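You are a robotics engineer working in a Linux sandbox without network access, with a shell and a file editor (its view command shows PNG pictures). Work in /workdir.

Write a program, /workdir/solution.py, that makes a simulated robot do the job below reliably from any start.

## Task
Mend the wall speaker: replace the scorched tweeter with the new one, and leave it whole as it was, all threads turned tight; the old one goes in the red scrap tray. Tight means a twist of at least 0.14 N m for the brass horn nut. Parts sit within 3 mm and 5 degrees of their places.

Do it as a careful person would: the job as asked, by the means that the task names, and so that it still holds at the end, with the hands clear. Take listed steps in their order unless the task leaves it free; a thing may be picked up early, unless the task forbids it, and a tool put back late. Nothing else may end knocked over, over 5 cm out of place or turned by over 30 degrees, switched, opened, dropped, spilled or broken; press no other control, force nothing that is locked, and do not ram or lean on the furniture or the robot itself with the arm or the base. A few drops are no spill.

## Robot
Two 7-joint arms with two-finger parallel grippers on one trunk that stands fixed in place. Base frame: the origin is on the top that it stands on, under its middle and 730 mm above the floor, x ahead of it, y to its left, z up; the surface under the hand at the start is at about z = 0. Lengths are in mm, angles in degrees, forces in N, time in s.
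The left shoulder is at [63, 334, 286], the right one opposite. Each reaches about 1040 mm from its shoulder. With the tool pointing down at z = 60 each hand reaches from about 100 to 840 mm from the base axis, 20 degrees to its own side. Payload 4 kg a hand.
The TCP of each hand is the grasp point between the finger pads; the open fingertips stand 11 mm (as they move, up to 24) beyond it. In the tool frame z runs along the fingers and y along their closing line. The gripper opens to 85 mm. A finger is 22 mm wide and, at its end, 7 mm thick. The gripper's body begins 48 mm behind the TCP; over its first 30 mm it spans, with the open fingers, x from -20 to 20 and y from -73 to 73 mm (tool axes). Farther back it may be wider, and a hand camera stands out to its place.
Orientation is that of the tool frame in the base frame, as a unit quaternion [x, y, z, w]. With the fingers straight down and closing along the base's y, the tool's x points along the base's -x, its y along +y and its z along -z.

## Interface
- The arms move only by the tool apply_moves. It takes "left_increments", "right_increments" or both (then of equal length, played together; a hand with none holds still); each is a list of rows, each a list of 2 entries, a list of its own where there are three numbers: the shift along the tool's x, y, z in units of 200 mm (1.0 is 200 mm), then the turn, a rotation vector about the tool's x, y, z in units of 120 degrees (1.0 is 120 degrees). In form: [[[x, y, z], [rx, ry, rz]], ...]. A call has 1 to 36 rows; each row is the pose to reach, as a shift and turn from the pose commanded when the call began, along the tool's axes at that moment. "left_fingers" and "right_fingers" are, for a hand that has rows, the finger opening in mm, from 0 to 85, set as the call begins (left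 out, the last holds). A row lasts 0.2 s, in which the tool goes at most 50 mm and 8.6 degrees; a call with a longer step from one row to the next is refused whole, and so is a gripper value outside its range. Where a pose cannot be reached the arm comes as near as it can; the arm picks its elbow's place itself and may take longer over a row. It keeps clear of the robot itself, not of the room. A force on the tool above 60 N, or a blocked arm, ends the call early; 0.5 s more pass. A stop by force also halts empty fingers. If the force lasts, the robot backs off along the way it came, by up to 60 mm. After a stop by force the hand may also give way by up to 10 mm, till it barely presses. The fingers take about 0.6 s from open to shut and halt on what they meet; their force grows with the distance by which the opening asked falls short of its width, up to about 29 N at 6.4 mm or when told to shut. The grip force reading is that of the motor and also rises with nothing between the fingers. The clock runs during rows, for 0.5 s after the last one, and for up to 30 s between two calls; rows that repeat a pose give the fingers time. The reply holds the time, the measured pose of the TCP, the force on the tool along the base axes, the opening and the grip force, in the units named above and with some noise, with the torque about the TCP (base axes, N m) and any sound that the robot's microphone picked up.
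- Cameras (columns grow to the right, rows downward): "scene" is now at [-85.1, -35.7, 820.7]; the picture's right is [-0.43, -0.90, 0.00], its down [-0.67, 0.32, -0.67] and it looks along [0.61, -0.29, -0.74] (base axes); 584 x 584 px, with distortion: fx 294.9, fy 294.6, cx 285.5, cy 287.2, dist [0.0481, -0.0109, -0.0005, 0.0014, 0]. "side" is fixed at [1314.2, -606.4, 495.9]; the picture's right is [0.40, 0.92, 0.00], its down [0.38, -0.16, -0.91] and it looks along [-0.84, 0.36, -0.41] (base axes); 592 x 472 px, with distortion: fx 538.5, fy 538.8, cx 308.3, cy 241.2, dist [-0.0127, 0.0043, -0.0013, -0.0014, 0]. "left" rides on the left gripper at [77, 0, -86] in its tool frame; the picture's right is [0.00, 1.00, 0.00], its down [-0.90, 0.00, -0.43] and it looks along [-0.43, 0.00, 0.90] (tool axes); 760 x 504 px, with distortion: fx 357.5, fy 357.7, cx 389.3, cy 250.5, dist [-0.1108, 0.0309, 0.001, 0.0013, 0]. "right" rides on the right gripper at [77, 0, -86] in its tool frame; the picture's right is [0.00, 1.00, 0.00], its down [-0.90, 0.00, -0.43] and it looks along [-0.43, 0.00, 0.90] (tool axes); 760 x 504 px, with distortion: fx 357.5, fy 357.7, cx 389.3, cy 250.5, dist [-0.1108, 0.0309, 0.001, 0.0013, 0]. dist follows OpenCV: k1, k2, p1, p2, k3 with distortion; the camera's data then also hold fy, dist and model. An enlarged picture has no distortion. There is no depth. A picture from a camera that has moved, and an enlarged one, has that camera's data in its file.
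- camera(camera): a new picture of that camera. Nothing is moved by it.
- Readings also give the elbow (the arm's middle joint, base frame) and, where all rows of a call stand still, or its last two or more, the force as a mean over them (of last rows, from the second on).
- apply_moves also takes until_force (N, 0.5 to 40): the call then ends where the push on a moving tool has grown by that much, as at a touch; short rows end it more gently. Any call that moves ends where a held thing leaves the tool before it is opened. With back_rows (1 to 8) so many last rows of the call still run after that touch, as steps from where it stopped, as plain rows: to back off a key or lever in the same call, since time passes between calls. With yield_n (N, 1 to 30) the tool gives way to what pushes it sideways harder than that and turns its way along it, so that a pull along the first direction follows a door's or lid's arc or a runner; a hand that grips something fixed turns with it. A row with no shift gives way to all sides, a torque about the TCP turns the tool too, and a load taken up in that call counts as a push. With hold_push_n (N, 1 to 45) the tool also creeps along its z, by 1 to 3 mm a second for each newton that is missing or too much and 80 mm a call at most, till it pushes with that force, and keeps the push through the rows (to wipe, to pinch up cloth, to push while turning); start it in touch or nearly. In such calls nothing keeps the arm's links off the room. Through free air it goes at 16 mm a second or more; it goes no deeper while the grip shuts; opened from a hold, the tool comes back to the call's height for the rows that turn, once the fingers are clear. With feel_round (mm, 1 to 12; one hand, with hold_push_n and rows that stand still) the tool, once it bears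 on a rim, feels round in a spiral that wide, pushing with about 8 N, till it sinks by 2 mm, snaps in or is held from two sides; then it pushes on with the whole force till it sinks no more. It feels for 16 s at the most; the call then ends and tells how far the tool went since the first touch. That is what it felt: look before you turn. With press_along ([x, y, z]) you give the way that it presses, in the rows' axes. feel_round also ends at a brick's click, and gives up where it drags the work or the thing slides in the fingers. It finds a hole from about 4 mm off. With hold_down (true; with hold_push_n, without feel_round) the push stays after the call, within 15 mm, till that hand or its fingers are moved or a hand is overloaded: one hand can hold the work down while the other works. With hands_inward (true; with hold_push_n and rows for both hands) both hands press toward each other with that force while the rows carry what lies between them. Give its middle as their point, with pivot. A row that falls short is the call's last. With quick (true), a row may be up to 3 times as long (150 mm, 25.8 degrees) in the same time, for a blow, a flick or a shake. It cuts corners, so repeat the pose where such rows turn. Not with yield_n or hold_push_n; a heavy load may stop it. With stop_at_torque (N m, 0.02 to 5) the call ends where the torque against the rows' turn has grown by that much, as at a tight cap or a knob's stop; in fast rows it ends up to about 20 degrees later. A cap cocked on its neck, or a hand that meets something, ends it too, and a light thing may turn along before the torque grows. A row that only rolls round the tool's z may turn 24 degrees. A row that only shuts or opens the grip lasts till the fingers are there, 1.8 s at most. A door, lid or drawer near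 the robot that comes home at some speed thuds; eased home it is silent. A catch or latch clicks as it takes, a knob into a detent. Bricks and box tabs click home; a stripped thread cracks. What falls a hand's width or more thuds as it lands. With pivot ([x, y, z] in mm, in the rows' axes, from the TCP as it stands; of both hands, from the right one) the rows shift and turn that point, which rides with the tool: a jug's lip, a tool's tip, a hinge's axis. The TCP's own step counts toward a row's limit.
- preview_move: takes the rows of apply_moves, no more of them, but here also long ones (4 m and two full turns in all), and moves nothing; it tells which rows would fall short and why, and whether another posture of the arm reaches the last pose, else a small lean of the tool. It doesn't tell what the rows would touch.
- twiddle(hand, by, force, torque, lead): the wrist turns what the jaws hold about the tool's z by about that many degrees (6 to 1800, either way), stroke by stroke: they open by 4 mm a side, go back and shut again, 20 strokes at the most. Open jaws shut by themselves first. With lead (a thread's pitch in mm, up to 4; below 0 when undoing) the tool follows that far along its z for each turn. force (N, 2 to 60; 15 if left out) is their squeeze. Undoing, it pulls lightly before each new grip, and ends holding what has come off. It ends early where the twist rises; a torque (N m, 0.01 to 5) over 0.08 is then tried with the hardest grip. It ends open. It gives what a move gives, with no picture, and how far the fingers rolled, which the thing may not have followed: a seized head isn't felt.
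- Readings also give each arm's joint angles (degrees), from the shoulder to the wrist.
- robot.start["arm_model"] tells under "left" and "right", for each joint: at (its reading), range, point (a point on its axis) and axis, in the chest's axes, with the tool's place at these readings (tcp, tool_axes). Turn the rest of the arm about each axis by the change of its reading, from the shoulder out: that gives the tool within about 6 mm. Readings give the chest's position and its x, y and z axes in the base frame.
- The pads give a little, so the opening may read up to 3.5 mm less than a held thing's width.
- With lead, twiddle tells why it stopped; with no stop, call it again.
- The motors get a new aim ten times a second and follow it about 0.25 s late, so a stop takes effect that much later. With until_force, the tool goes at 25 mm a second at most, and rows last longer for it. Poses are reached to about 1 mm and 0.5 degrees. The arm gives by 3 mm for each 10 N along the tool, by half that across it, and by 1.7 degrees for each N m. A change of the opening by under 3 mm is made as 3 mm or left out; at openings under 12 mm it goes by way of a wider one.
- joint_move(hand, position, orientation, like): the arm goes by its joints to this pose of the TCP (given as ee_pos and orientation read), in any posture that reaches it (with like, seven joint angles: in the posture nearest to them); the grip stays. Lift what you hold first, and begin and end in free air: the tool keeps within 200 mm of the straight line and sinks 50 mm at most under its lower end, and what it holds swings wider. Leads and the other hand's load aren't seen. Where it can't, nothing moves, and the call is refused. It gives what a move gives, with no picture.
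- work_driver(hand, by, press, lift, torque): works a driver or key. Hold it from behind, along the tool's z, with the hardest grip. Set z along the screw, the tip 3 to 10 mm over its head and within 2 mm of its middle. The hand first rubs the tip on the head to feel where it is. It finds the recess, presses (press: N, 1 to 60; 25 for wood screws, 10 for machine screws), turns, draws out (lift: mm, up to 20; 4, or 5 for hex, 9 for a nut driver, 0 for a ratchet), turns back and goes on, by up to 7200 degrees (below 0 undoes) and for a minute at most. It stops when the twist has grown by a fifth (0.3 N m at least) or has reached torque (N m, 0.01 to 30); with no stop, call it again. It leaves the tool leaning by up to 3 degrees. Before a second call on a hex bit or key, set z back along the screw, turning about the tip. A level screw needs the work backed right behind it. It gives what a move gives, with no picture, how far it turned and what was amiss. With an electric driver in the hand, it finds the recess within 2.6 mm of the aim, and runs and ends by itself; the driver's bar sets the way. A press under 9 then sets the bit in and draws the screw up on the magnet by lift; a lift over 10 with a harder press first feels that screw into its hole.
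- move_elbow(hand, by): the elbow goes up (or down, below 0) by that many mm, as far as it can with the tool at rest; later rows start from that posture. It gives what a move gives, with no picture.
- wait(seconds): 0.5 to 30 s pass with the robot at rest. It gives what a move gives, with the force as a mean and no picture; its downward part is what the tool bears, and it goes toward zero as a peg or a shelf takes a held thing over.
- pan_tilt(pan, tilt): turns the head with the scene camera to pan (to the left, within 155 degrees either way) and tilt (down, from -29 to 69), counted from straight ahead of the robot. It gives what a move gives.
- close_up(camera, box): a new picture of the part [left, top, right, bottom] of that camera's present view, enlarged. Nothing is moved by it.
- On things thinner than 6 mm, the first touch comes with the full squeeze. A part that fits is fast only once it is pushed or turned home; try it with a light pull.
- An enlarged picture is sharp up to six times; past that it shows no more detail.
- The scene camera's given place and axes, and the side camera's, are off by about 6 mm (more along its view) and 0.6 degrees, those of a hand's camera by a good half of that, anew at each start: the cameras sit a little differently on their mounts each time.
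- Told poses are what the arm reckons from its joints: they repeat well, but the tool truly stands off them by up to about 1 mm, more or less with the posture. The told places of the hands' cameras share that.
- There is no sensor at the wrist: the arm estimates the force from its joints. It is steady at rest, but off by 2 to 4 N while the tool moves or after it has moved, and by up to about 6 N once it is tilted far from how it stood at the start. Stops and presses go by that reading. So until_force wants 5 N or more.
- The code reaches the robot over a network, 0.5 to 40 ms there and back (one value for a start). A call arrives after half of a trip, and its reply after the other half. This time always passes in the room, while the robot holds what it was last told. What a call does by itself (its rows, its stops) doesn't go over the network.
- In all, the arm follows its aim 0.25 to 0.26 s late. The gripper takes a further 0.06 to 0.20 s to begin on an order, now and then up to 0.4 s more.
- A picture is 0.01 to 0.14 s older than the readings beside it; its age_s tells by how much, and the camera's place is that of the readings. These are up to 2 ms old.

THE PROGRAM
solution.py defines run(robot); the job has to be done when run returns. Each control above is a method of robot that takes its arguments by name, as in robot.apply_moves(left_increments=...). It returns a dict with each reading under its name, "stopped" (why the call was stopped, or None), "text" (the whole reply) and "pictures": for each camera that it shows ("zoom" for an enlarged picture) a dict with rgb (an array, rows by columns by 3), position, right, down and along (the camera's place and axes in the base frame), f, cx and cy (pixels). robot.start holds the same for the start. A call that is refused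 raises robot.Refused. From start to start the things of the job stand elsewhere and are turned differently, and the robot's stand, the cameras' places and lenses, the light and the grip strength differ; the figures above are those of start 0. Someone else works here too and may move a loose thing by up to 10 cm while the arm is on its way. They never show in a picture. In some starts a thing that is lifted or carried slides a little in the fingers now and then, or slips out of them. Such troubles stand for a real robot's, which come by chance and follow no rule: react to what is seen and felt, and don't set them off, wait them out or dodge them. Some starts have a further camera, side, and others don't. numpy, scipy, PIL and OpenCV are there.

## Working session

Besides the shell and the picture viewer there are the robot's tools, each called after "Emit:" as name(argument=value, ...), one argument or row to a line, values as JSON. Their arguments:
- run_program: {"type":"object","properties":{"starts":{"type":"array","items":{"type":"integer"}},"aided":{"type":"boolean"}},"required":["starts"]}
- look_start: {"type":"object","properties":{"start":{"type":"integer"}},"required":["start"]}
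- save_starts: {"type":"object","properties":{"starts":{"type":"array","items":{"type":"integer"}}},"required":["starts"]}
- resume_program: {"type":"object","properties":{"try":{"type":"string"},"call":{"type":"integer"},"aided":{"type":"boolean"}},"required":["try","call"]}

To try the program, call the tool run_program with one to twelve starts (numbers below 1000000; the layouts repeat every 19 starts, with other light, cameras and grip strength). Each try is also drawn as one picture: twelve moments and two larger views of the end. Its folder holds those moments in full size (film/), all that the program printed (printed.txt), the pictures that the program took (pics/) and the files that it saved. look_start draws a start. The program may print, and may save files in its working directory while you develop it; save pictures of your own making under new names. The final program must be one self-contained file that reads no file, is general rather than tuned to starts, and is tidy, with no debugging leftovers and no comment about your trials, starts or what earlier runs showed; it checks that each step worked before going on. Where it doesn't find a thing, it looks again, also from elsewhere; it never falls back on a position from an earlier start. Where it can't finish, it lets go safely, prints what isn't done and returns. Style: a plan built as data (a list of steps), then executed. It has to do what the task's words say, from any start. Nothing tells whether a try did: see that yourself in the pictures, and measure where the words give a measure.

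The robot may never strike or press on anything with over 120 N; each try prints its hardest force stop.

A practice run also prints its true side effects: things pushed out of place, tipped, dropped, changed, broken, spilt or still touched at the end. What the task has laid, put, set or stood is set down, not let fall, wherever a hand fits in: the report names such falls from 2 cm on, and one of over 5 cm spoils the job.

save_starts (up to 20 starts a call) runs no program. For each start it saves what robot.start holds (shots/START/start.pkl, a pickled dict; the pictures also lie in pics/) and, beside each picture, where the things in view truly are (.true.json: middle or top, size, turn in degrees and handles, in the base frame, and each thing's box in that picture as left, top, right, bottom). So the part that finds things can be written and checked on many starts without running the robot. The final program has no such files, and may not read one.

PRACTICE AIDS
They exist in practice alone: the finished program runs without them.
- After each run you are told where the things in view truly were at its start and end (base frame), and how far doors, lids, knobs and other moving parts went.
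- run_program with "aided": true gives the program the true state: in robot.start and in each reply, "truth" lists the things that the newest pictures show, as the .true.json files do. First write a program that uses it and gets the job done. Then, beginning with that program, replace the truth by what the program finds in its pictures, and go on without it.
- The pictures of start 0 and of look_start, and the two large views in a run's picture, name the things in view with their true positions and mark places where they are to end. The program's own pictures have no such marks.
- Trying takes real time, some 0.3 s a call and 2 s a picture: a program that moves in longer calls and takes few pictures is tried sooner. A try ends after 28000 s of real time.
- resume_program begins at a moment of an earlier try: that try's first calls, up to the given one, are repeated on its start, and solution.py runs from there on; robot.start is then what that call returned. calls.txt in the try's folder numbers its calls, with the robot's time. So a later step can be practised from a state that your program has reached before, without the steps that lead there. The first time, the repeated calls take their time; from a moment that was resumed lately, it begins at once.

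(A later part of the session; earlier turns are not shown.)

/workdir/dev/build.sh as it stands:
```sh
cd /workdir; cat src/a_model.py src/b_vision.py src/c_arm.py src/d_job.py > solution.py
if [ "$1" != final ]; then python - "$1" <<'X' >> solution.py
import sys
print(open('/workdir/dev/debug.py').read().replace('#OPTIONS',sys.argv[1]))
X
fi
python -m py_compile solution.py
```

```bash
cd /workdir; sh dev/build.sh; cat src/b_vision.py
```

```text
# --------------------------------------------------------------------------------------- vision

NOMINAL_MOUNT = shift(77, 0, -86.2) @ spin(y=-25.5) @ spin(z=90)
# Brightness, green against purple and red against blue; shadows change the first most.
OPPONENT = np.array([[0.12, 0.12, 0.12], [-0.5, 1, -0.5], [0.6, 0, -0.6]], np.float32)

# How freely a fit may shift and turn a body along and about its axes x, y and z.
ON_MAT = (30, 30, 0, 0, 0, 15)
IN_FINGERS = (10, 1, 10, 0, 12, 1.5)
ANY_WAY = (10, 10, 10, 10, 10, 10)
FIXED = (0,) * 6

Match = namedtuple("Match", "keep target normal found telling")
Fit = namedtuple("Fit", "pose support seen mount")


class Shot:
    """A picture of the hand camera, with the tool's pose and the camera's place on the tool.
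    Without a colour balance, the palest part of the picture is taken to be white."""

    def __init__(self, picture, mount, balance, opening):
        self.balance = balance_for(palest(picture["rgb"])) if balance is None else balance
        self.rgb = (picture["rgb"] * self.balance).astype(np.float32)
        self.focal = np.array([picture["f"], picture.get("fy", picture["f"])])
        self.centre = np.array([picture["cx"], picture["cy"]]) - 0.5
        self.lens = np.array(picture.get("dist", np.zeros(5)), float)
        self.zoom = max(1.0, self.focal[0] / 500)
        self.tones = cv2.GaussianBlur(self.rgb, (0, 0), 0.8 * self.zoom) @ OPPONENT.T
        axes = np.column_stack([picture[k] for k in ("right", "down", "along")])
        self.tool = frame(picture["position"], axes) @ inv(NOMINAL_MOUNT)
        self.mount = mount
        self.hand = Body(hand_shape(opening), self.tool)

    @property
    def eye(self):
        return (self.tool @ self.mount)[:3, 3]

    def pixels(self, points, mount=None):
        local = carried(inv(self.tool @ (self.mount if mount is None else mount)), points)
        x, y = np.clip(local[:, :2] / np.maximum(local[:, 2:], 1e-3), -2, 2).T
        k1, k2, p1, p2, _ = self.lens
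        rr = x * x + y * y
        radial = 1 + k1 * rr + k2 * rr * rr
        bent = np.column_stack([x * radial + 2 * p1 * x * y + p2 * (rr + 2 * x * x),
                                y * radial + 2 * p2 * x * y + p1 * (rr + 2 * y * y)])
        return bent * self.focal + self.centre

    def shows(self, pixels):
        return ((pixels > 5) & (pixels < np.array(self.rgb.shape[1::-1]) - 6)).all(1)

    def likeness(self, colours, grid):
        """For each colour, how well it fits what is seen at a grid of points: 1 where no colour
        of the palette fits better."""
        where = self.pixels(grid.reshape(-1, 3)).reshape(*grid.shape[:2], 2).astype(np.float32)
        seen = hue(cv2.remap(cv2.GaussianBlur(self.rgb, (0, 0), 1), where, None, cv2.INTER_LINEAR))
        shown = self.shows(where.reshape(-1, 2)).reshape(grid.shape[:2])
        misfit = {colour: ((seen - hue(colour)) ** 2).sum(2) for colour in PALETTE}
        least = np.min(list(misfit.values()), axis=0)
        return [shown * np.exp((least - misfit[colour]) / 0.025) for colour in colours]


def palest(rgb):
    """The palest pixels of a picture that are not overexposed."""
    pixels = rgb[rgb.max(2) < 250]
    return pixels[pixels.min(1) >= np.percentile(pixels.min(1), 88)]


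def balance_for(whites):
    white = np.median(whites, axis=0) + 1
    return np.clip(white.mean() / white, 0.8, 1.25)


def hue(rgb):
    """A colour in terms that change little with the light."""
    red, green, blue = np.moveaxis(np.log(np.asarray(rgb, np.float32) + 12), -1, 0)
    return np.stack([red - green, 0.6 * (blue - green), 0.18 * green], axis=-1)


def level_grid(middle, reach, cell, z):
    steps = np.arange(-round(reach / cell), round(reach / cell) + 1) * cell
    x, y = np.meshgrid(middle[0] + steps, middle[1] + steps)
    return np.dstack([x, y, np.full_like(x, z, dtype=float)])


def find_edges(shot, body, others, reach):
    """Look across each edge of the body that should show, up to `reach` pixels to either side,
    for the change of colour that belongs there. Either face of a crease may be the brighter."""
    edges = body.shape.edges
    sight = unit(edges[:, :3] - carried(inv(body.pose), shot.eye))
    keep = abs((sight * edges[:, 6:]).sum(1)) <= math.sin(np.pi / WALL_LINES) * norm(sight[:, :2], axis=1)
    points, along = carried(body.pose, edges[keep, :3]), edges[keep, 3:6] @ body.pose[:3, :3].T
    distance = norm(points - shot.eye, axis=1)
    aside = unit(np.cross(along, points - shot.eye))
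    aside *= (1.3 * shot.zoom * distance / shot.focal[0])[:, None]
    depth, colour, light = (np.split(result, 3) for result in cast(
        shot.eye, np.vstack([points, points + aside, points - aside]), [*others, body, shot.hand]))
    change = colour[1] * light[1][:, None] - colour[2] * light[2][:, None]
    change = np.nan_to_num(change) @ OPPONENT.T
    crease = (colour[1] == colour[2]).all(1)
    pixels = shot.pixels(points)
    shown = (depth[0] > distance - 1.5) & shot.shows(pixels)
    shown &= norm(change, axis=1) > np.where(crease, 4, 12)
    keep[np.flatnonzero(keep)] = shown
    points, pixels, change, crease = points[shown], pixels[shown], change[shown], crease[shown]
    if not shown.any():
        return Match(keep, pixels, pixels, crease, crease)
    normal = unit(shot.pixels(points + 0.1 * along[shown]) - pixels) @ ((0, 1), (-1, 0))
    normal *= np.sign(((shot.pixels(points + aside[shown]) - pixels) * normal).sum(1))[:, None]

    steps = np.arange(-2 * reach - 4, 2 * reach + 5) * shot.zoom / 2
    lines = (pixels[:, None] + normal[:, None] * steps[:, None]).astype(np.float32)
    profile = cv2.remap(shot.tones, lines, None, cv2.INTER_CUBIC, borderMode=cv2.BORDER_REPLICATE)
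    slope, steps = profile[:, 4:] - profile[:, :-4], steps[3:-3]
    strength = np.einsum("nkc,nc->nk", slope, unit(change))
    strength[crease] = abs(strength[crease])
    likeness = np.clip(strength / (norm(slope, axis=2) + 1e-6), 0, 1)
    before, middle, after = strength[:, :-2], strength[:, 1:-1], strength[:, 2:]
    merit = np.where((middle >= before) & (middle > after), np.sqrt(np.maximum(middle, 0)), 0)
    merit *= likeness[:, 1:-1] ** 2 * np.exp(-0.5 * (steps / (reach * shot.zoom)) ** 2)
    best = np.arange(len(pixels)), merit.argmax(1)
    a, b, c = before[best], middle[best], after[best]
    offset = steps[best[1]] + shot.zoom / 4 * (a - c) / np.minimum(a - 2 * b + c, -1e-6)
    found = (merit[best] > 0) & (b > np.maximum(2.5, 0.06 * norm(change, axis=1)))
    return Match(keep, pixels + normal * offset[:, None], normal, found, ~crease)


def fit(shots, body, others, freedom, reaches=(12, 8, 5, 3, 2), axes=np.eye(4), mount_freedom=FIXED):
    """Move a body (and, given the freedom, the camera's mount) till its edges lie on those in
    the pictures. `support` is the share of them that do so in the end, `seen` their number."""
    pivot = frame(carried(body.pose, (0, 0, body.shape.face)), axes[:3, :3])
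    spindle = np.zeros(3) if body.shape.period else body.pose[:3, 2] @ axes[:3, :3]
    scale = np.array([*freedom, *mount_freedom], float)
    free = scale > 0
    mount = shots[0].mount

    def poses(values):
        change = np.zeros(12)
        change[free] = values * scale[free]
        change[3:6] -= (change[3:6] @ spindle) * spindle
        return (pivot @ pose(change[:3], change[3:6]) @ inv(pivot) @ body.pose,
                mount @ pose(change[6:9], change[9:]))

    def misses(values):
        place, camera = poses(values)
        return np.concatenate([
            ((shot.pixels(carried(place, body.shape.edges[match.keep, :3]), camera) - match.target)
             * match.normal).sum(1)[match.found] / shot.zoom
            for shot, match in zip(shots, matches)])

    values = np.zeros(free.sum())
    for reach in reaches:
        place, camera = poses(values)
        for shot in shots:
            shot.mount = camera
        matches = [find_edges(shot, Body(body.shape, place), others, reach) for shot in shots]
        values = least_squares(lambda v: np.r_[misses(v), v], values, loss="cauchy",
                               f_scale=max(0.5, reach / 5), max_nfev=12).x
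    place, camera = poses(values)
    telling = np.concatenate([match.telling[match.found] for match in matches])
    leeway = 1.3 + body.shape.rough * shots[0].focal[0] / shots[0].zoom / norm(place[:3, 3] - shots[0].eye)
    seen = int((abs(misses(values)[telling]) < leeway).sum())
    return Fit(place, seen / max(1, sum(match.telling.sum() for match in matches)), seen, camera)


def edge_offsets(shot, body, others):
    """How far from where it should each edge of a held body shows, of those edges that a slide
    along the fingers would move in the picture."""
    match = find_edges(shot, body, others, 3)
    points = carried(body.pose, body.shape.edges[match.keep, :3])
    off, slide = (((pixels - shot.pixels(points)) * match.normal).sum(1) / shot.zoom
                  for pixels in (match.target, shot.pixels(points + shot.tool[:3, 2])))
    offsets = np.full(len(match.keep), np.nan)
    offsets[match.keep] = np.where(match.found & (abs(slide) > 0.7), off * np.sign(slide), np.nan)
    return offsets


def sure(found, shape):
    return found.support > 0.55 and found.seen > shape.telltale


def best_of(fits):
    return max(fits, key=lambda found: found.seen * found.support, default=None)


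def candidates(shot, shape, level, others, count=6):
    """The poses, standing at this level, at which the picture looks most like the shape: its
    colours inside its outline, and its rim's colour not outside."""
    cell = float(np.clip(shape.radius / 20, 1.5, 4))
    below = shot.eye[2] - level - shape.face
    grid = level_grid(shot.eye, min(1.6 * below, 600), cell, level + shape.face)
    colours = list({solid.colour for solid in shape.solids} & set(PALETTE))
    coarse = grid[::3, ::3].reshape(-1, 3)
    hidden = cast(shot.eye, coarse, [*others, shot.hand])[0] < norm(coarse - shot.eye, axis=1)
    hidden = hidden.reshape(grid[::3, ::3].shape[:2]).repeat(3, 0).repeat(3, 1)[:len(grid), :len(grid)]
    views = [view * ~hidden for view in shot.likeness(colours, grid)]
    patch = level_grid((0, 0), shape.radius + 4 * cell, cell, shape.face)
    best, best_yaw = np.zeros(grid.shape[:2]), np.zeros(grid.shape[:2])
    for yaw in range(0, shape.period or 1, 6):
        depth, seen, _ = cast(np.array([0, 0, 1e5]), patch.reshape(-1, 3), [Body(shape, spin(z=yaw))])
        inside = np.isfinite(depth).reshape(patch.shape[:2])
        areas = [(seen == colour).all(1).reshape(inside.shape) for colour in colours]
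        rim = inside & ~ndimage.binary_erosion(inside)
        around = ndimage.binary_dilation(inside, iterations=3) & ~inside
        score = sum(cv2.filter2D(view, -1, area / np.sum(areas) - around * area[rim].mean() / around.sum(),
                                 borderType=cv2.BORDER_CONSTANT) for view, area in zip(views, areas))
        best_yaw[score > best] = yaw
        best = np.maximum(best, score)
    peaks = np.argwhere((best > 0.2) & (best == ndimage.maximum_filter(best, 9)))
    peaks = sorted(map(tuple, peaks), key=lambda peak: -best[peak])[:count]
    return [pose((*grid[peak][:2], level), (0, 0, best_yaw[peak])) for peak in peaks]


def oddness(shot, shape, others):
    """A function of points: how much more the picture looks like the shape there than like what
    is known to be there, from -1 to 1; nought where it cannot tell."""
    step = 2
    columns, rows = (np.arange(0, size, step) for size in shot.rgb.shape[1::-1])
    slopes = (np.dstack(np.meshgrid(columns, rows)) - shot.centre) / shot.focal
    rays = cv2.undistortPoints(slopes.reshape(-1, 1, 2), np.eye(3), shot.lens).reshape(slopes.shape)
    grid = carried(shot.tool @ shot.mount, np.pad(rays, ((0, 0), (0, 0), (0, 1)), constant_values=1))
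    depth, known, _ = cast(shot.eye, grid.reshape(-1, 3), [*others, shot.hand])
    depth, known = depth.reshape(grid.shape[:2]), known.reshape(grid.shape)
    likeness = dict(zip(PALETTE, shot.likeness(PALETTE, grid)))
    likeness[GREY] = np.maximum(likeness[GREY], likeness[DARK])
    own = np.max([likeness[colour] for colour in shape.colours], axis=0)
    usual = np.sum([likeness[colour] * (known == colour).all(2) for colour in PALETTE], axis=0)
    usual = np.maximum(usual, likeness[WOOD] * np.isinf(depth))
    chart = own - usual + 0.4 * (1 - own) * (1 - usual)
    chart = np.where(np.isnan(known[..., 0]), 0.3 * (2 * own - 1), chart)
    chart = cv2.GaussianBlur(cv2.dilate(chart.astype(np.float32), np.ones((2, 2))), (0, 0), 0.7)

    def read(points):
        pixels = shot.pixels(points)
        shown = shot.shows(pixels)
        cell = tuple((pixels[:, ::-1] * shown[:, None] / step + 0.75).astype(int).T)
        return chart[cell] * (shown & (norm(points - shot.eye, axis=1) < depth[cell] + 3))

    return read


def settle(shape, charts, space):
    """The poses at which the shape best fills what is odd in the charts. Each begins at one of
    these points, in one of the shape's rests or turned any way, and takes ever smaller steps."""
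    random = np.random.default_rng(0)
    points = random.permutation(shape.points)[:100] - shape.middle

    def score(places, turns):
        corners = (points @ turns.transpose(0, 2, 1) + places[:, None]).reshape(-1, 3)
        marks = np.mean([read(corners) for read in charts], axis=0) - (corners[:, 2] < MAT_LEVEL - 2)
        return marks.reshape(len(places), -1).mean(1)

    resting = [(spin(z=yaw) @ rest)[:3, :3] for rest in shape.rests for yaw in range(0, 360, 30)]
    count, tries = len(resting) + 32, 120
    turns = Rotation.from_quat(random.normal(size=(count * tries, 4))).as_matrix()
    turns[:len(resting) * tries] = np.repeat(resting, tries, 0)
    places = random.choice(space, len(turns))
    places -= 0.7 * np.einsum("nij,nj->ni", turns, random.choice(points, len(turns)))
    freedom = np.where(np.arange(count)[:, None, None] < len(resting), UP / 2, 1)
    for spread in np.geomspace(0.25, 0.025, 11):
        scores = score(places, turns).reshape(count, -1)
        best = scores.shape[1] * np.arange(count) + scores.argmax(1)
        poses = [frame(places[k], turns[k]) @ shift(*-shape.middle) for k in best]
        moves = random.normal(size=(2, count, 20, 3)) * np.linspace(0, spread, 20)[:, None]
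        places = places[best].repeat(20, 0) + moves[0].reshape(-1, 3) * shape.radius
        turns = Rotation.from_rotvec((moves[1] * freedom).reshape(-1, 3)).as_matrix() @ turns[best].repeat(20, 0)
    scores, found = scores.max(1), []
    for k in np.argsort(-scores):
        known = any(Body(shape, poses[k]).is_at(other, 6, 18) for other in found)
        if scores[k] > max(0.15, scores.max() - 0.35) and not known:
            found.append(poses[k])
    return found[:30]


def sightings(shots, shape, others, ground):
    """For one odd thing after another over these points, fits of the shape to it, turned any way."""
    charts = [oddness(shot, shape, others) for shot in shots]
    space = np.vstack([ground + z * UP for z in range(5, 150, 6)])
    space = space[np.min([read(space) for read in charts], axis=0) > 0.45]
    height = np.min([space[:, 2] - MAT_LEVEL] + [body.distance(space) for body in others], axis=0)
    space = space[height < 2 * shape.half.min()]
    for _ in range(4):
        guesses = settle(shape, charts, space) if len(space) else []
        if not guesses:
            return
        yield [fit(shots, Body(shape, guess), others, ANY_WAY) for guess in guesses]
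        space = space[Body(shape, guesses[0]).distance(space) > 12]


def green_area(shots, grid):
    """The points of a grid at which the pictures show large patches of the mat's colour."""
    green = np.any([shot.likeness([GREEN], grid)[0] > 0.9 for shot in shots], axis=0)
    patches, _ = ndimage.label(ndimage.binary_opening(green, iterations=2))
    sizes = np.bincount(patches.ravel())[1:]
    return np.isin(patches, 1 + np.flatnonzero(sizes > max(150, 0.15 * sizes.max(initial=0))))


def find_mat(robot):
    """The middle of the mat as the head sees it, turning if it has to; None if it sees none."""
    grid = level_grid((300, 0), 900, 8, MAT_LEVEL)
    picture = robot.start["pictures"]["scene"]
    for pan in (None, -35, 35, 0):
        if pan is not None:
            robot.pan_tilt(pan=pan, tilt=45)
            picture = robot.camera(camera="scene")["pictures"]["scene"]
        green = green_area([Shot(picture, NOMINAL_MOUNT, None, 85)], grid)
        if green.any():
            return grid[green].mean(0)
    return None


class Mat:
    """The mat's outline, and what stands on it besides the known bodies."""

    CELL, REACH = 4.0, 640

    def __init__(self, shots, middle, bodies):
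        grid = level_grid(middle, self.REACH, self.CELL, MAT_LEVEL)
        self.middle, self.points = middle, grid.reshape(-1, 3)
        green = green_area(shots, grid)
        if not green.any():
            raise Trouble("no mat is in sight")
        corners = cv2.convexHull(np.argwhere(green)[:, ::-1].astype(np.int32))
        whole = cv2.fillConvexPoly(np.zeros(green.shape, np.uint8), corners, 1) > 0
        known = np.min([body.distance(self.points) for body in bodies], axis=0) < 25
        strange = ndimage.binary_opening(whole & ~green & ~known.reshape(green.shape), iterations=6)
        self.to_border, self.to_strange = self.depth_in(whole), self.depth_in(~strange)
        self.clutter = []
        for rim in cv2.findContours(strange.astype(np.uint8), cv2.RETR_EXTERNAL, cv2.CHAIN_APPROX_NONE)[0]:
            at, size, yaw = cv2.minAreaRect(grid[rim[:, 0, 1], rim[:, 0, 0], :2].astype(np.float32))
            away = heading(at - middle[:2]) - 90
            yaw = away + wrapped(yaw + 90 * (size[1] > size[0]) - away, 180)
            patch = Shape([block(VAGUE, max(size) / 2, min(size) / 2, (-1, 0), NO_EDGES)])
            self.clutter.append(Body(patch, pose((*at, MAT_LEVEL), (0, 0, yaw))))

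    def depth_in(self, area):
        return self.CELL * (ndimage.distance_transform_edt(area) - ndimage.distance_transform_edt(~area))

    def read(self, chart, points):
        cells = (points[:, :2] - self.points[0, :2]) / self.CELL
        return ndimage.map_coordinates(chart, cells.T[::-1], order=1, mode="nearest")

    def inside(self, points):
        """How far each point lies inside the mat's border."""
        return self.read(self.to_border, points)

    def open_ground(self, around, reach):
        """Points about a place that lie on or near the mat, neither in nor behind a strange thing."""
        points = level_grid(around, reach, self.CELL, 0).reshape(-1, 3)
        way = [self.read(self.to_strange, self.middle + share * (points - self.middle))
               for share in np.linspace(0.2, 1, 9)]
        return points[(self.inside(points) > -150) & (np.min(way, axis=0) > -15)]

    def distance(self, points):
        """From each point to the strange things, taken to lean back steeply from a low foot."""
        nearest = np.full(len(points), np.inf)
        for patch in self.clutter:
            local = carried(inv(patch.pose), points)
            beside = (abs(local) - patch.shape.half)[:, :2].max(1)
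            above = (local[:, 2] - 35 - 1.5 * np.maximum(local[:, 1] + patch.shape.half[1], 0)) / 1.8
            nearest = np.minimum(nearest, np.maximum(beside, above))
        return np.maximum(nearest, self.read(self.to_strange, points))
```

Emit:
run_program(
  starts=[176,177,178,179,180,181,182,183,184,185,186,187],
)

```text
start 176: the program ran to its end; ended at 1253 s after 350 calls; force stops 0; side effects: none; picture: runs/048_start176/film.png
truly, at the start (base frame, mm): new tweeter middle [754.0, -341.0, 29.0], turned -160.0 degrees; tweeter spacer ring middle [615.0, -406.0, 88.0], turned 135.0 degrees; horn plate middle [615.0, -406.0, 90.0], turned 135.0 degrees; brass horn nut middle [649.0, -372.0, 110.0], turned 135.0 degrees; brass horn nut middle [581.0, -440.0, 110.0], turned 135.0 degrees; tweeter guard middle [615.0, -406.0, 98.0], turned 135.0 degrees; scorched tweeter middle [615.0, -406.0, 73.0], turned 135.0 degrees; horn scrap top [408.0, -271.0, 14.0], turned 135.0 degrees; red scrap tray middle [408.0, -271.0, 25.0], turned 135.0 degrees; speaker leaflet middle [466.0, -595.0, 173.0], turned 135.0 degrees; repair work board middle [581.0, -479.0, 20.0], turned 135.0 degrees
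truly, at the end (base frame, mm): new tweeter middle [614.0, -406.0, 73.0], turned -161.0 degrees; tweeter spacer ring middle [614.0, -406.0, 88.0], turned 105.0 degrees; horn plate middle [614.0, -406.0, 90.0], turned 135.0 degrees; brass horn nut middle [647.0, -372.0, 110.0], turned 69.0 degrees; brass horn nut middle [580.0, -441.0, 110.0], turned 6.0 degrees; tweeter guard middle [614.0, -406.0, 99.0], turned 135.0 degrees; scorched tweeter middle [409.0, -271.0, 33.0], turned 135.0 degrees; horn scrap top [408.0, -271.0, 14.0], turned 135.0 degrees; wall speaker middle [662.0, -454.0, 61.0], turned 135.0 degrees; speaker leaflet middle [466.0, -595.0, 173.0], turned 135.0 degrees; repair work board middle [581.0, -479.0, 20.0], turned 135.0 degrees; red scrap tray middle [408.0, -271.0, 25.0], turned 135.0 degrees; clip microphone box middle [444.0, 484.0, 16.0], turned 49.0 degrees
The speaker is mended.
real s 817

start 177: the program ran to its end; ended at 1308 s after 360 calls; force stops 0; side effects: none; picture: runs/048_start177/film.png
truly, at the start (base frame, mm): new tweeter middle [926.0, -560.0, 29.0], turned 151.0 degrees; tweeter spacer ring middle [615.0, -406.0, 88.0], turned 135.0 degrees; horn plate middle [615.0, -406.0, 90.0], turned 135.0 degrees; brass horn nut middle [649.0, -372.0, 110.0], turned 135.0 degrees; brass horn nut middle [581.0, -440.0, 110.0], turned 135.0 degrees; tweeter guard middle [615.0, -406.0, 98.0], turned 135.0 degrees; scorched tweeter middle [615.0, -406.0, 73.0], turned 135.0 degrees; horn scrap top [408.0, -271.0, 14.0], turned 135.0 degrees; speaker leaflet middle [466.0, -595.0, 173.0], turned 135.0 degrees; red scrap tray middle [408.0, -271.0, 25.0], turned 135.0 degrees; repair work board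 middle [581.0, -479.0, 20.0], turned 135.0 degrees; wall speaker middle [663.0, -454.0, 61.0], turned 135.0 degrees
truly, at the end (base frame, mm): new tweeter middle [615.0, -406.0, 73.0], turned -165.0 degrees; tweeter spacer ring middle [615.0, -406.0, 88.0], turned 106.0 degrees; horn plate middle [614.0, -407.0, 90.0], turned 135.0 degrees; brass horn nut middle [648.0, -372.0, 110.0], turned 10.0 degrees; brass horn nut middle [580.0, -440.0, 110.0], turned 18.0 degrees; tweeter guard middle [614.0, -406.0, 98.0], turned 135.0 degrees; scorched tweeter middle [411.0, -268.0, 33.0], turned 135.0 degrees; horn scrap top [408.0, -271.0, 14.0], turned 135.0 degrees; wall speaker middle [662.0, -454.0, 61.0], turned 135.0 degrees; speaker leaflet middle [466.0, -595.0, 173.0], turned 135.0 degrees; repair work board middle [581.0, -479.0, 20.0], turned 135.0 degrees; red scrap tray middle [408.0, -271.0, 25.0], turned 135.0 degrees; clip microphone box middle [444.0, 484.0, 16.0], turned 49.0 degrees
The speaker is mended.
real s 881

start 178: the program ran to its end; ended at 1272 s after 365 calls; force stops 0; side effects: none; picture: runs/048_start178/film.png
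truly, at the start (base frame, mm): new tweeter middle [926.0, -563.0, 29.0], turned 63.0 degrees; tweeter spacer ring middle [615.0, -406.0, 88.0], turned 135.0 degrees; horn plate middle [615.0, -406.0, 90.0], turned 135.0 degrees; brass horn nut middle [649.0, -372.0, 110.0], turned 135.0 degrees; brass horn nut middle [581.0, -440.0, 110.0], turned 135.0 degrees; tweeter guard middle [615.0, -406.0, 98.0], turned 135.0 degrees; scorched tweeter middle [615.0, -406.0, 73.0], turned 135.0 degrees; horn scrap top [408.0, -271.0, 14.0], turned 135.0 degrees; speaker leaflet middle [466.0, -595.0, 173.0], turned 135.0 degrees; repair work board middle [581.0, -479.0, 20.0], turned 135.0 degrees; wall speaker middle [663.0, -454.0, 61.0], turned 135.0 degrees; red scrap tray middle [408.0, -271.0, 25.0], turned 135.0 degrees
truly, at the end (base frame, mm): new tweeter middle [614.0, -406.0, 73.0], turned 108.0 degrees; tweeter spacer ring middle [615.0, -406.0, 88.0], turned 106.0 degrees; horn plate middle [614.0, -405.0, 90.0], turned 135.0 degrees; brass horn nut middle [648.0, -372.0, 110.0], turned 12.0 degrees; brass horn nut middle [580.0, -440.0, 110.0], turned 18.0 degrees; tweeter guard middle [614.0, -406.0, 98.0], turned 135.0 degrees; scorched tweeter middle [410.0, -269.0, 33.0], turned 135.0 degrees; horn scrap top [408.0, -271.0, 14.0], turned 135.0 degrees; wall speaker middle [662.0, -454.0, 61.0], turned 135.0 degrees; speaker leaflet middle [466.0, -595.0, 173.0], turned 135.0 degrees; repair work board middle [581.0, -479.0, 20.0], turned 135.0 degrees; red scrap tray middle [408.0, -271.0, 25.0], turned 135.0 degrees; clip microphone box middle [444.0, 484.0, 16.0], turned 49.0 degrees
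scrap old tweeter: the part has slipped from the fingers
The speaker is mended.
real s 849

start 179: the program ran to its end; ended at 1244 s after 337 calls; force stops 0; side effects: none; picture: runs/048_start179/film.png
truly, at the start (base frame, mm): new tweeter middle [780.0, -658.0, 29.0], turned 15.0 degrees; tweeter spacer ring middle [615.0, -406.0, 88.0], turned 135.0 degrees; horn plate middle [615.0, -406.0, 90.0], turned 135.0 degrees; brass horn nut middle [649.0, -372.0, 110.0], turned 135.0 degrees; brass horn nut middle [581.0, -440.0, 110.0], turned 135.0 degrees; tweeter guard middle [615.0, -406.0, 98.0], turned 135.0 degrees; scorched tweeter middle [615.0, -406.0, 73.0], turned 135.0 degrees; horn scrap top [408.0, -271.0, 14.0], turned 135.0 degrees; speaker leaflet middle [466.0, -595.0, 173.0], turned 135.0 degrees; red scrap tray middle [408.0, -271.0, 25.0], turned 135.0 degrees; repair work board middle [581.0, -479.0, 20.0], turned 135.0 degrees; wall speaker middle [663.0, -454.0, 61.0], turned 135.0 degrees
truly, at the end (base frame, mm): new tweeter middle [614.0, -406.0, 73.0], turned 59.0 degrees; tweeter spacer ring middle [615.0, -406.0, 88.0], turned 106.0 degrees; horn plate middle [614.0, -406.0, 90.0], turned 135.0 degrees; brass horn nut middle [648.0, -372.0, 110.0], turned 14.0 degrees; brass horn nut middle [580.0, -440.0, 110.0], turned 12.0 degrees; tweeter guard middle [614.0, -406.0, 98.0], turned 135.0 degrees; scorched tweeter middle [410.0, -269.0, 33.0], turned 135.0 degrees; horn scrap top [408.0, -271.0, 14.0], turned 135.0 degrees; wall speaker middle [662.0, -454.0, 61.0], turned 135.0 degrees; speaker leaflet middle [466.0, -595.0, 173.0], turned 135.0 degrees; repair work board middle [581.0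, -479.0, 20.0], turned 135.0 degrees; red scrap tray middle [408.0, -271.0, 25.0], turned 135.0 degrees; clip microphone box middle [444.0, 484.0, 16.0], turned 49.0 degrees
The speaker is mended.
real s 802

start 180: the program ran to its end; ended at 1235 s after 336 calls; force stops 0; side effects: none; picture: runs/048_start180/film.png
truly, at the start (base frame, mm): new tweeter middle [834.0, -658.0, 29.0], turned -59.0 degrees; tweeter spacer ring middle [614.0, -407.0, 88.0], turned 135.0 degrees; horn plate middle [614.0, -407.0, 90.0], turned 135.0 degrees; brass horn nut middle [648.0, -373.0, 110.0], turned 135.0 degrees; brass horn nut middle [581.0, -441.0, 110.0], turned 135.0 degrees; tweeter guard middle [614.0, -407.0, 98.0], turned 135.0 degrees; scorched tweeter middle [614.0, -407.0, 73.0], turned 135.0 degrees; horn scrap top [408.0, -271.0, 14.0], turned 135.0 degrees; speaker leaflet middle [465.0, -595.0, 173.0], turned 135.0 degrees; repair work board middle [581.0, -479.0, 20.0], turned 135.0 degrees; red scrap tray middle [408.0, -271.0, 25.0], turned 135.0 degrees; wall speaker middle [663.0, -455.0, 61.0], turned 135.0 degrees
truly, at the end (base frame, mm): new tweeter middle [614.0, -407.0, 73.0], turned 1.0 degrees; tweeter spacer ring middle [613.0, -407.0, 88.0], turned 164.0 degrees; horn plate middle [614.0, -406.0, 90.0], turned 135.0 degrees; brass horn nut middle [647.0, -373.0, 110.0], turned 13.0 degrees; brass horn nut middle [580.0, -441.0, 110.0], turned -44.0 degrees; tweeter guard middle [613.0, -407.0, 98.0], turned 135.0 degrees; scorched tweeter middle [410.0, -269.0, 33.0], turned 135.0 degrees; horn scrap top [408.0, -271.0, 14.0], turned 135.0 degrees; wall speaker middle [662.0, -455.0, 61.0], turned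 135.0 degrees; speaker leaflet middle [466.0, -595.0, 173.0], turned 135.0 degrees; repair work board middle [581.0, -479.0, 20.0], turned 135.0 degrees; red scrap tray middle [408.0, -271.0, 25.0], turned 135.0 degrees; clip microphone box middle [444.0, 484.0, 16.0], turned 49.0 degrees
The speaker is mended.
real s 820

start 181: the program ran to its end; ended at 1424 s after 434 calls; force stops 0; side effects: none; picture: runs/048_start181/film.png
truly, at the start (base frame, mm): new tweeter middle [837.0, -633.0, 29.0], turned -57.0 degrees; tweeter spacer ring middle [614.0, -407.0, 88.0], turned 135.0 degrees; horn plate middle [614.0, -407.0, 90.0], turned 135.0 degrees; brass horn nut middle [648.0, -373.0, 110.0], turned 135.0 degrees; brass horn nut middle [581.0, -441.0, 110.0], turned 135.0 degrees; tweeter guard middle [614.0, -407.0, 98.0], turned 135.0 degrees; scorched tweeter middle [614.0, -407.0, 73.0], turned 135.0 degrees; horn scrap top [408.0, -271.0, 14.0], turned 135.0 degrees; speaker leaflet middle [465.0, -595.0, 173.0], turned 135.0 degrees; repair work board middle [581.0, -479.0, 20.0], turned 135.0 degrees; red scrap tray middle [408.0, -271.0, 25.0], turned 135.0 degrees; wall speaker middle [663.0, -455.0, 61.0], turned 135.0 degrees
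truly, at the end (base frame, mm): new tweeter middle [614.0, -407.0, 73.0], turned -12.0 degrees; tweeter spacer ring middle [614.0, -406.0, 88.0], turned 135.0 degrees; horn plate middle [614.0, -407.0, 90.0], turned 135.0 degrees; brass horn nut middle [648.0, -373.0, 110.0], turned 92.0 degrees; brass horn nut middle [580.0, -441.0, 110.0], turned 64.0 degrees; tweeter guard middle [614.0, -407.0, 98.0], turned 135.0 degrees; scorched tweeter middle [411.0, -268.0, 33.0], turned 135.0 degrees; horn scrap top [408.0, -271.0, 14.0], turned 135.0 degrees; wall speaker middle [662.0, -455.0, 61.0], turned 135.0 degrees; speaker leaflet middle [466.0, -595.0, 173.0], turned 135.0 degrees; repair work board middle [581.0, -479.0, 20.0], turned 135.0 degrees; red scrap tray middle [408.0, -271.0, 25.0], turned 135.0 degrees; clip microphone box middle [444.0, 484.0, 16.0], turned 49.0 degrees
lay aside guard: the part has slipped from the fingers
lay aside first nut: the part has slipped from the fingers
lay aside horn plate: the part has slipped from the fingers
The speaker is mended.
real s 994

start 182: the program ran to its end; ended at 1378 s after 457 calls; force stops 0; side effects: none; picture: runs/048_start182/film.png
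truly, at the start (base frame, mm): new tweeter middle [784.0, -691.0, 29.0], turned 115.0 degrees; tweeter spacer ring middle [650.0, -442.0, 88.0], turned 135.0 degrees; horn plate middle [650.0, -442.0, 90.0], turned 135.0 degrees; brass horn nut middle [684.0, -408.0, 110.0], turned 135.0 degrees; brass horn nut middle [616.0, -476.0, 110.0], turned 135.0 degrees; tweeter guard middle [650.0, -442.0, 98.0], turned 135.0 degrees; scorched tweeter middle [650.0, -442.0, 73.0], turned 135.0 degrees; horn scrap top [443.0, -306.0, 14.0], turned 135.0 degrees; speaker leaflet middle [501.0, -631.0, 173.0], turned 135.0 degrees; repair work board middle [617.0, -515.0, 20.0], turned 135.0 degrees; wall speaker middle [698.0, -490.0, 61.0], turned 135.0 degrees; red scrap tray middle [443.0, -306.0, 25.0], turned 135.0 degrees
truly, at the end (base frame, mm): new tweeter middle [650.0, -442.0, 73.0], turned -125.0 degrees; tweeter spacer ring middle [649.0, -441.0, 88.0], turned 105.0 degrees; horn plate middle [649.0, -441.0, 90.0], turned 135.0 degrees; brass horn nut middle [683.0, -408.0, 110.0], turned 69.0 degrees; brass horn nut middle [615.0, -476.0, 110.0], turned 13.0 degrees; tweeter guard middle [649.0, -442.0, 98.0], turned 135.0 degrees; scorched tweeter middle [445.0, -306.0, 33.0], turned 135.0 degrees; horn scrap top [443.0, -306.0, 14.0], turned 135.0 degrees; wall speaker middle [697.0, -490.0, 61.0], turned 135.0 degrees; speaker leaflet middle [501.0, -631.0, 173.0], turned 135.0 degrees; repair work board middle [617.0, -515.0, 20.0], turned 135.0 degrees; red scrap tray middle [443.0, -306.0, 25.0], turned 135.0 degrees; clip microphone box middle [479.0, 448.0, 16.0], turned 49.0 degrees; direct box middle [409.0, 505.0, 18.0], turned 42.0 degrees
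fit part new tweeter: the new tweeter does not go in
The speaker is mended.
real s 909

start 183: the program ran to its end; ended at 1266 s after 351 calls; force stops 0; side effects: none; picture: runs/048_start183/film.png
truly, at the start (base frame, mm): new tweeter middle [800.0, -575.0, 29.0], turned 91.0 degrees; tweeter spacer ring middle [615.0, -406.0, 88.0], turned 135.0 degrees; horn plate middle [615.0, -406.0, 90.0], turned 135.0 degrees; brass horn nut middle [649.0, -372.0, 110.0], turned 135.0 degrees; brass horn nut middle [581.0, -440.0, 110.0], turned 135.0 degrees; tweeter guard middle [615.0, -406.0, 98.0], turned 135.0 degrees; scorched tweeter middle [615.0, -406.0, 73.0], turned 135.0 degrees; horn scrap top [408.0, -271.0, 14.0], turned 135.0 degrees; speaker leaflet middle [466.0, -595.0, 173.0], turned 135.0 degrees; red scrap tray middle [408.0, -271.0, 25.0], turned 135.0 degrees; repair work board middle [581.0, -479.0, 20.0], turned 135.0 degrees; wall speaker middle [663.0, -454.0, 61.0], turned 135.0 degrees
truly, at the end (base frame, mm): new tweeter middle [614.0, -406.0, 73.0], turned -179.0 degrees; tweeter spacer ring middle [615.0, -407.0, 88.0], turned 106.0 degrees; horn plate middle [614.0, -408.0, 90.0], turned 135.0 degrees; brass horn nut middle [648.0, -372.0, 110.0], turned 67.0 degrees; brass horn nut middle [580.0, -440.0, 110.0], turned 13.0 degrees; tweeter guard middle [614.0, -406.0, 98.0], turned 135.0 degrees; scorched tweeter middle [410.0, -268.0, 33.0], turned 135.0 degrees; horn scrap top [408.0, -271.0, 14.0], turned 135.0 degrees; wall speaker middle [662.0, -454.0, 61.0], turned 135.0 degrees; speaker leaflet middle [466.0, -595.0, 173.0], turned 135.0 degrees; repair work board middle [581.0, -479.0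, 20.0], turned 135.0 degrees; red scrap tray middle [408.0, -271.0, 25.0], turned 135.0 degrees; clip microphone box middle [444.0, 484.0, 16.0], turned 49.0 degrees
The speaker is mended.
real s 870

start 184: the program ran to its end; ended at 1300 s after 376 calls; force stops 0; side effects: none; picture: runs/048_start184/film.png
truly, at the start (base frame, mm): new tweeter middle [897.0, -559.0, 29.0], turned 179.0 degrees; tweeter spacer ring middle [614.0, -407.0, 88.0], turned 135.0 degrees; horn plate middle [614.0, -407.0, 90.0], turned 135.0 degrees; brass horn nut middle [648.0, -373.0, 110.0], turned 135.0 degrees; brass horn nut middle [581.0, -441.0, 110.0], turned 135.0 degrees; tweeter guard middle [614.0, -407.0, 98.0], turned 135.0 degrees; scorched tweeter middle [614.0, -407.0, 73.0], turned 135.0 degrees; horn scrap top [408.0, -271.0, 14.0], turned 135.0 degrees; speaker leaflet middle [465.0, -595.0, 173.0], turned 135.0 degrees; red scrap tray middle [408.0, -271.0, 25.0], turned 135.0 degrees; repair work board middle [581.0, -479.0, 20.0], turned 135.0 degrees
truly, at the end (base frame, mm): new tweeter middle [614.0, -406.0, 73.0], turned -122.0 degrees; tweeter spacer ring middle [614.0, -407.0, 88.0], turned 113.0 degrees; horn plate middle [613.0, -406.0, 90.0], turned 135.0 degrees; brass horn nut middle [648.0, -373.0, 110.0], turned 65.0 degrees; brass horn nut middle [580.0, -441.0, 110.0], turned 80.0 degrees; tweeter guard middle [614.0, -407.0, 98.0], turned 135.0 degrees; scorched tweeter middle [410.0, -269.0, 33.0], turned 135.0 degrees; horn scrap top [408.0, -271.0, 14.0], turned 135.0 degrees; wall speaker middle [662.0, -455.0, 61.0], turned 135.0 degrees; speaker leaflet middle [465.0, -595.0, 173.0], turned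 135.0 degrees; repair work board middle [581.0, -479.0, 20.0], turned 135.0 degrees; red scrap tray middle [408.0, -271.0, 25.0], turned 135.0 degrees; clip microphone box middle [444.0, 484.0, 16.0], turned 49.0 degrees
fit part spacer ring: the part has slipped from the fingers
The speaker is mended.
real s 883

start 185: the program ran to its end; ended at 1298 s after 359 calls; force stops 0; side effects: none; picture: runs/048_start185/film.png
truly, at the start (base frame, mm): new tweeter middle [887.0, -575.0, 29.0], turned 136.0 degrees; tweeter spacer ring middle [615.0, -406.0, 88.0], turned 135.0 degrees; horn plate middle [615.0, -406.0, 90.0], turned 135.0 degrees; brass horn nut middle [649.0, -372.0, 110.0], turned 135.0 degrees; brass horn nut middle [581.0, -440.0, 110.0], turned 135.0 degrees; tweeter guard middle [615.0, -406.0, 98.0], turned 135.0 degrees; scorched tweeter middle [615.0, -406.0, 73.0], turned 135.0 degrees; horn scrap top [408.0, -271.0, 14.0], turned 135.0 degrees; speaker leaflet middle [466.0, -595.0, 173.0], turned 135.0 degrees; repair work board middle [581.0, -479.0, 20.0], turned 135.0 degrees; wall speaker middle [663.0, -454.0, 61.0], turned 135.0 degrees; red scrap tray middle [408.0, -271.0, 25.0], turned 135.0 degrees
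truly, at the end (base frame, mm): new tweeter middle [615.0, -406.0, 73.0], turned -164.0 degrees; tweeter spacer ring middle [615.0, -406.0, 88.0], turned 105.0 degrees; horn plate middle [614.0, -406.0, 90.0], turned 135.0 degrees; brass horn nut middle [648.0, -372.0, 110.0], turned 16.0 degrees; brass horn nut middle [581.0, -440.0, 110.0], turned 68.0 degrees; tweeter guard middle [614.0, -406.0, 98.0], turned 135.0 degrees; scorched tweeter middle [411.0, -268.0, 33.0], turned 137.0 degrees; horn scrap top [408.0, -271.0, 14.0], turned 135.0 degrees; wall speaker middle [663.0, -454.0, 61.0], turned 135.0 degrees; speaker leaflet middle [466.0, -595.0, 173.0], turned 135.0 degrees; repair work board middle [581.0, -479.0, 20.0], turned 135.0 degrees; red scrap tray middle [408.0, -271.0, 25.0], turned 135.0 degrees; clip microphone box middle [444.0, 484.0, 16.0], turned 49.0 degrees
The speaker is mended.
real s 843

start 186: the program ran to its end; ended at 1310 s after 376 calls; force stops 0; side effects: none; picture: runs/048_start186/film.png
truly, at the start (base frame, mm): new tweeter middle [874.0, -676.0, 29.0], turned -164.0 degrees; tweeter spacer ring middle [614.0, -407.0, 88.0], turned 135.0 degrees; horn plate middle [614.0, -407.0, 90.0], turned 135.0 degrees; brass horn nut middle [648.0, -373.0, 110.0], turned 135.0 degrees; brass horn nut middle [581.0, -441.0, 110.0], turned 135.0 degrees; tweeter guard middle [614.0, -407.0, 98.0], turned 135.0 degrees; scorched tweeter middle [614.0, -407.0, 73.0], turned 135.0 degrees; horn scrap top [408.0, -271.0, 14.0], turned 135.0 degrees; speaker leaflet middle [465.0, -595.0, 173.0], turned 135.0 degrees; repair work board middle [581.0, -479.0, 20.0], turned 135.0 degrees; red scrap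 tray middle [408.0, -271.0, 25.0], turned 135.0 degrees; wall speaker middle [663.0, -455.0, 61.0], turned 135.0 degrees
truly, at the end (base frame, mm): new tweeter middle [614.0, -407.0, 73.0], turned -106.0 degrees; tweeter spacer ring middle [615.0, -406.0, 88.0], turned 135.0 degrees; horn plate middle [615.0, -407.0, 90.0], turned 135.0 degrees; brass horn nut middle [648.0, -373.0, 110.0], turned 7.0 degrees; brass horn nut middle [580.0, -441.0, 110.0], turned 80.0 degrees; tweeter guard middle [614.0, -407.0, 98.0], turned 135.0 degrees; scorched tweeter middle [412.0, -267.0, 33.0], turned 135.0 degrees; horn scrap top [408.0, -271.0, 14.0], turned 135.0 degrees; wall speaker middle [662.0, -455.0, 61.0], turned 135.0 degrees; speaker leaflet middle [466.0, -595.0, 173.0], turned 135.0 degrees; repair work board middle [581.0, -479.0, 20.0], turned 135.0 degrees; red scrap tray middle [408.0, -271.0, 25.0], turned 135.0 degrees; clip microphone box middle [444.0, 484.0, 16.0], turned 49.0 degrees
fit part new tweeter: the part has slipped from the fingers
The speaker is mended.
real s 904

start 187: the program ran to its end; ended at 1368 s after 449 calls; force stops 0; side effects: none; picture: runs/048_start187/film.png
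truly, at the start (base frame, mm): new tweeter middle [786.0, -685.0, 29.0], turned 72.0 degrees; tweeter spacer ring middle [615.0, -406.0, 88.0], turned 135.0 degrees; horn plate middle [615.0, -406.0, 90.0], turned 135.0 degrees; brass horn nut middle [649.0, -372.0, 110.0], turned 135.0 degrees; brass horn nut middle [581.0, -440.0, 110.0], turned 135.0 degrees; tweeter guard middle [615.0, -406.0, 98.0], turned 135.0 degrees; scorched tweeter middle [615.0, -406.0, 73.0], turned 135.0 degrees; horn scrap top [408.0, -271.0, 14.0], turned 135.0 degrees; speaker leaflet middle [466.0, -595.0, 173.0], turned 135.0 degrees; repair work board middle [581.0, -479.0, 20.0], turned 135.0 degrees; red scrap tray middle [408.0, -271.0, 25.0], turned 135.0 degrees; wall speaker middle [663.0, -454.0, 61.0], turned 135.0 degrees
truly, at the end (base frame, mm): new tweeter middle [614.0, -405.0, 73.0], turned -168.0 degrees; tweeter spacer ring middle [615.0, -405.0, 88.0], turned 107.0 degrees; horn plate middle [614.0, -405.0, 90.0], turned 135.0 degrees; brass horn nut middle [648.0, -372.0, 110.0], turned 80.0 degrees; brass horn nut middle [580.0, -440.0, 110.0], turned 14.0 degrees; tweeter guard middle [614.0, -406.0, 98.0], turned 135.0 degrees; scorched tweeter middle [411.0, -268.0, 33.0], turned 135.0 degrees; horn scrap top [408.0, -271.0, 14.0], turned 135.0 degrees; wall speaker middle [662.0, -454.0, 61.0], turned 135.0 degrees; speaker leaflet middle [466.0, -595.0, 173.0], turned 135.0 degrees; repair work board middle [581.0, -479.0, 20.0], turned 135.0 degrees; red scrap tray middle [408.0, -271.0, 25.0], turned 135.0 degrees; clip microphone box middle [444.0, 484.0, 16.0], turned 49.0 degrees
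fit part new tweeter: the new tweeter does not go in
The speaker is mended.
real s 915
```

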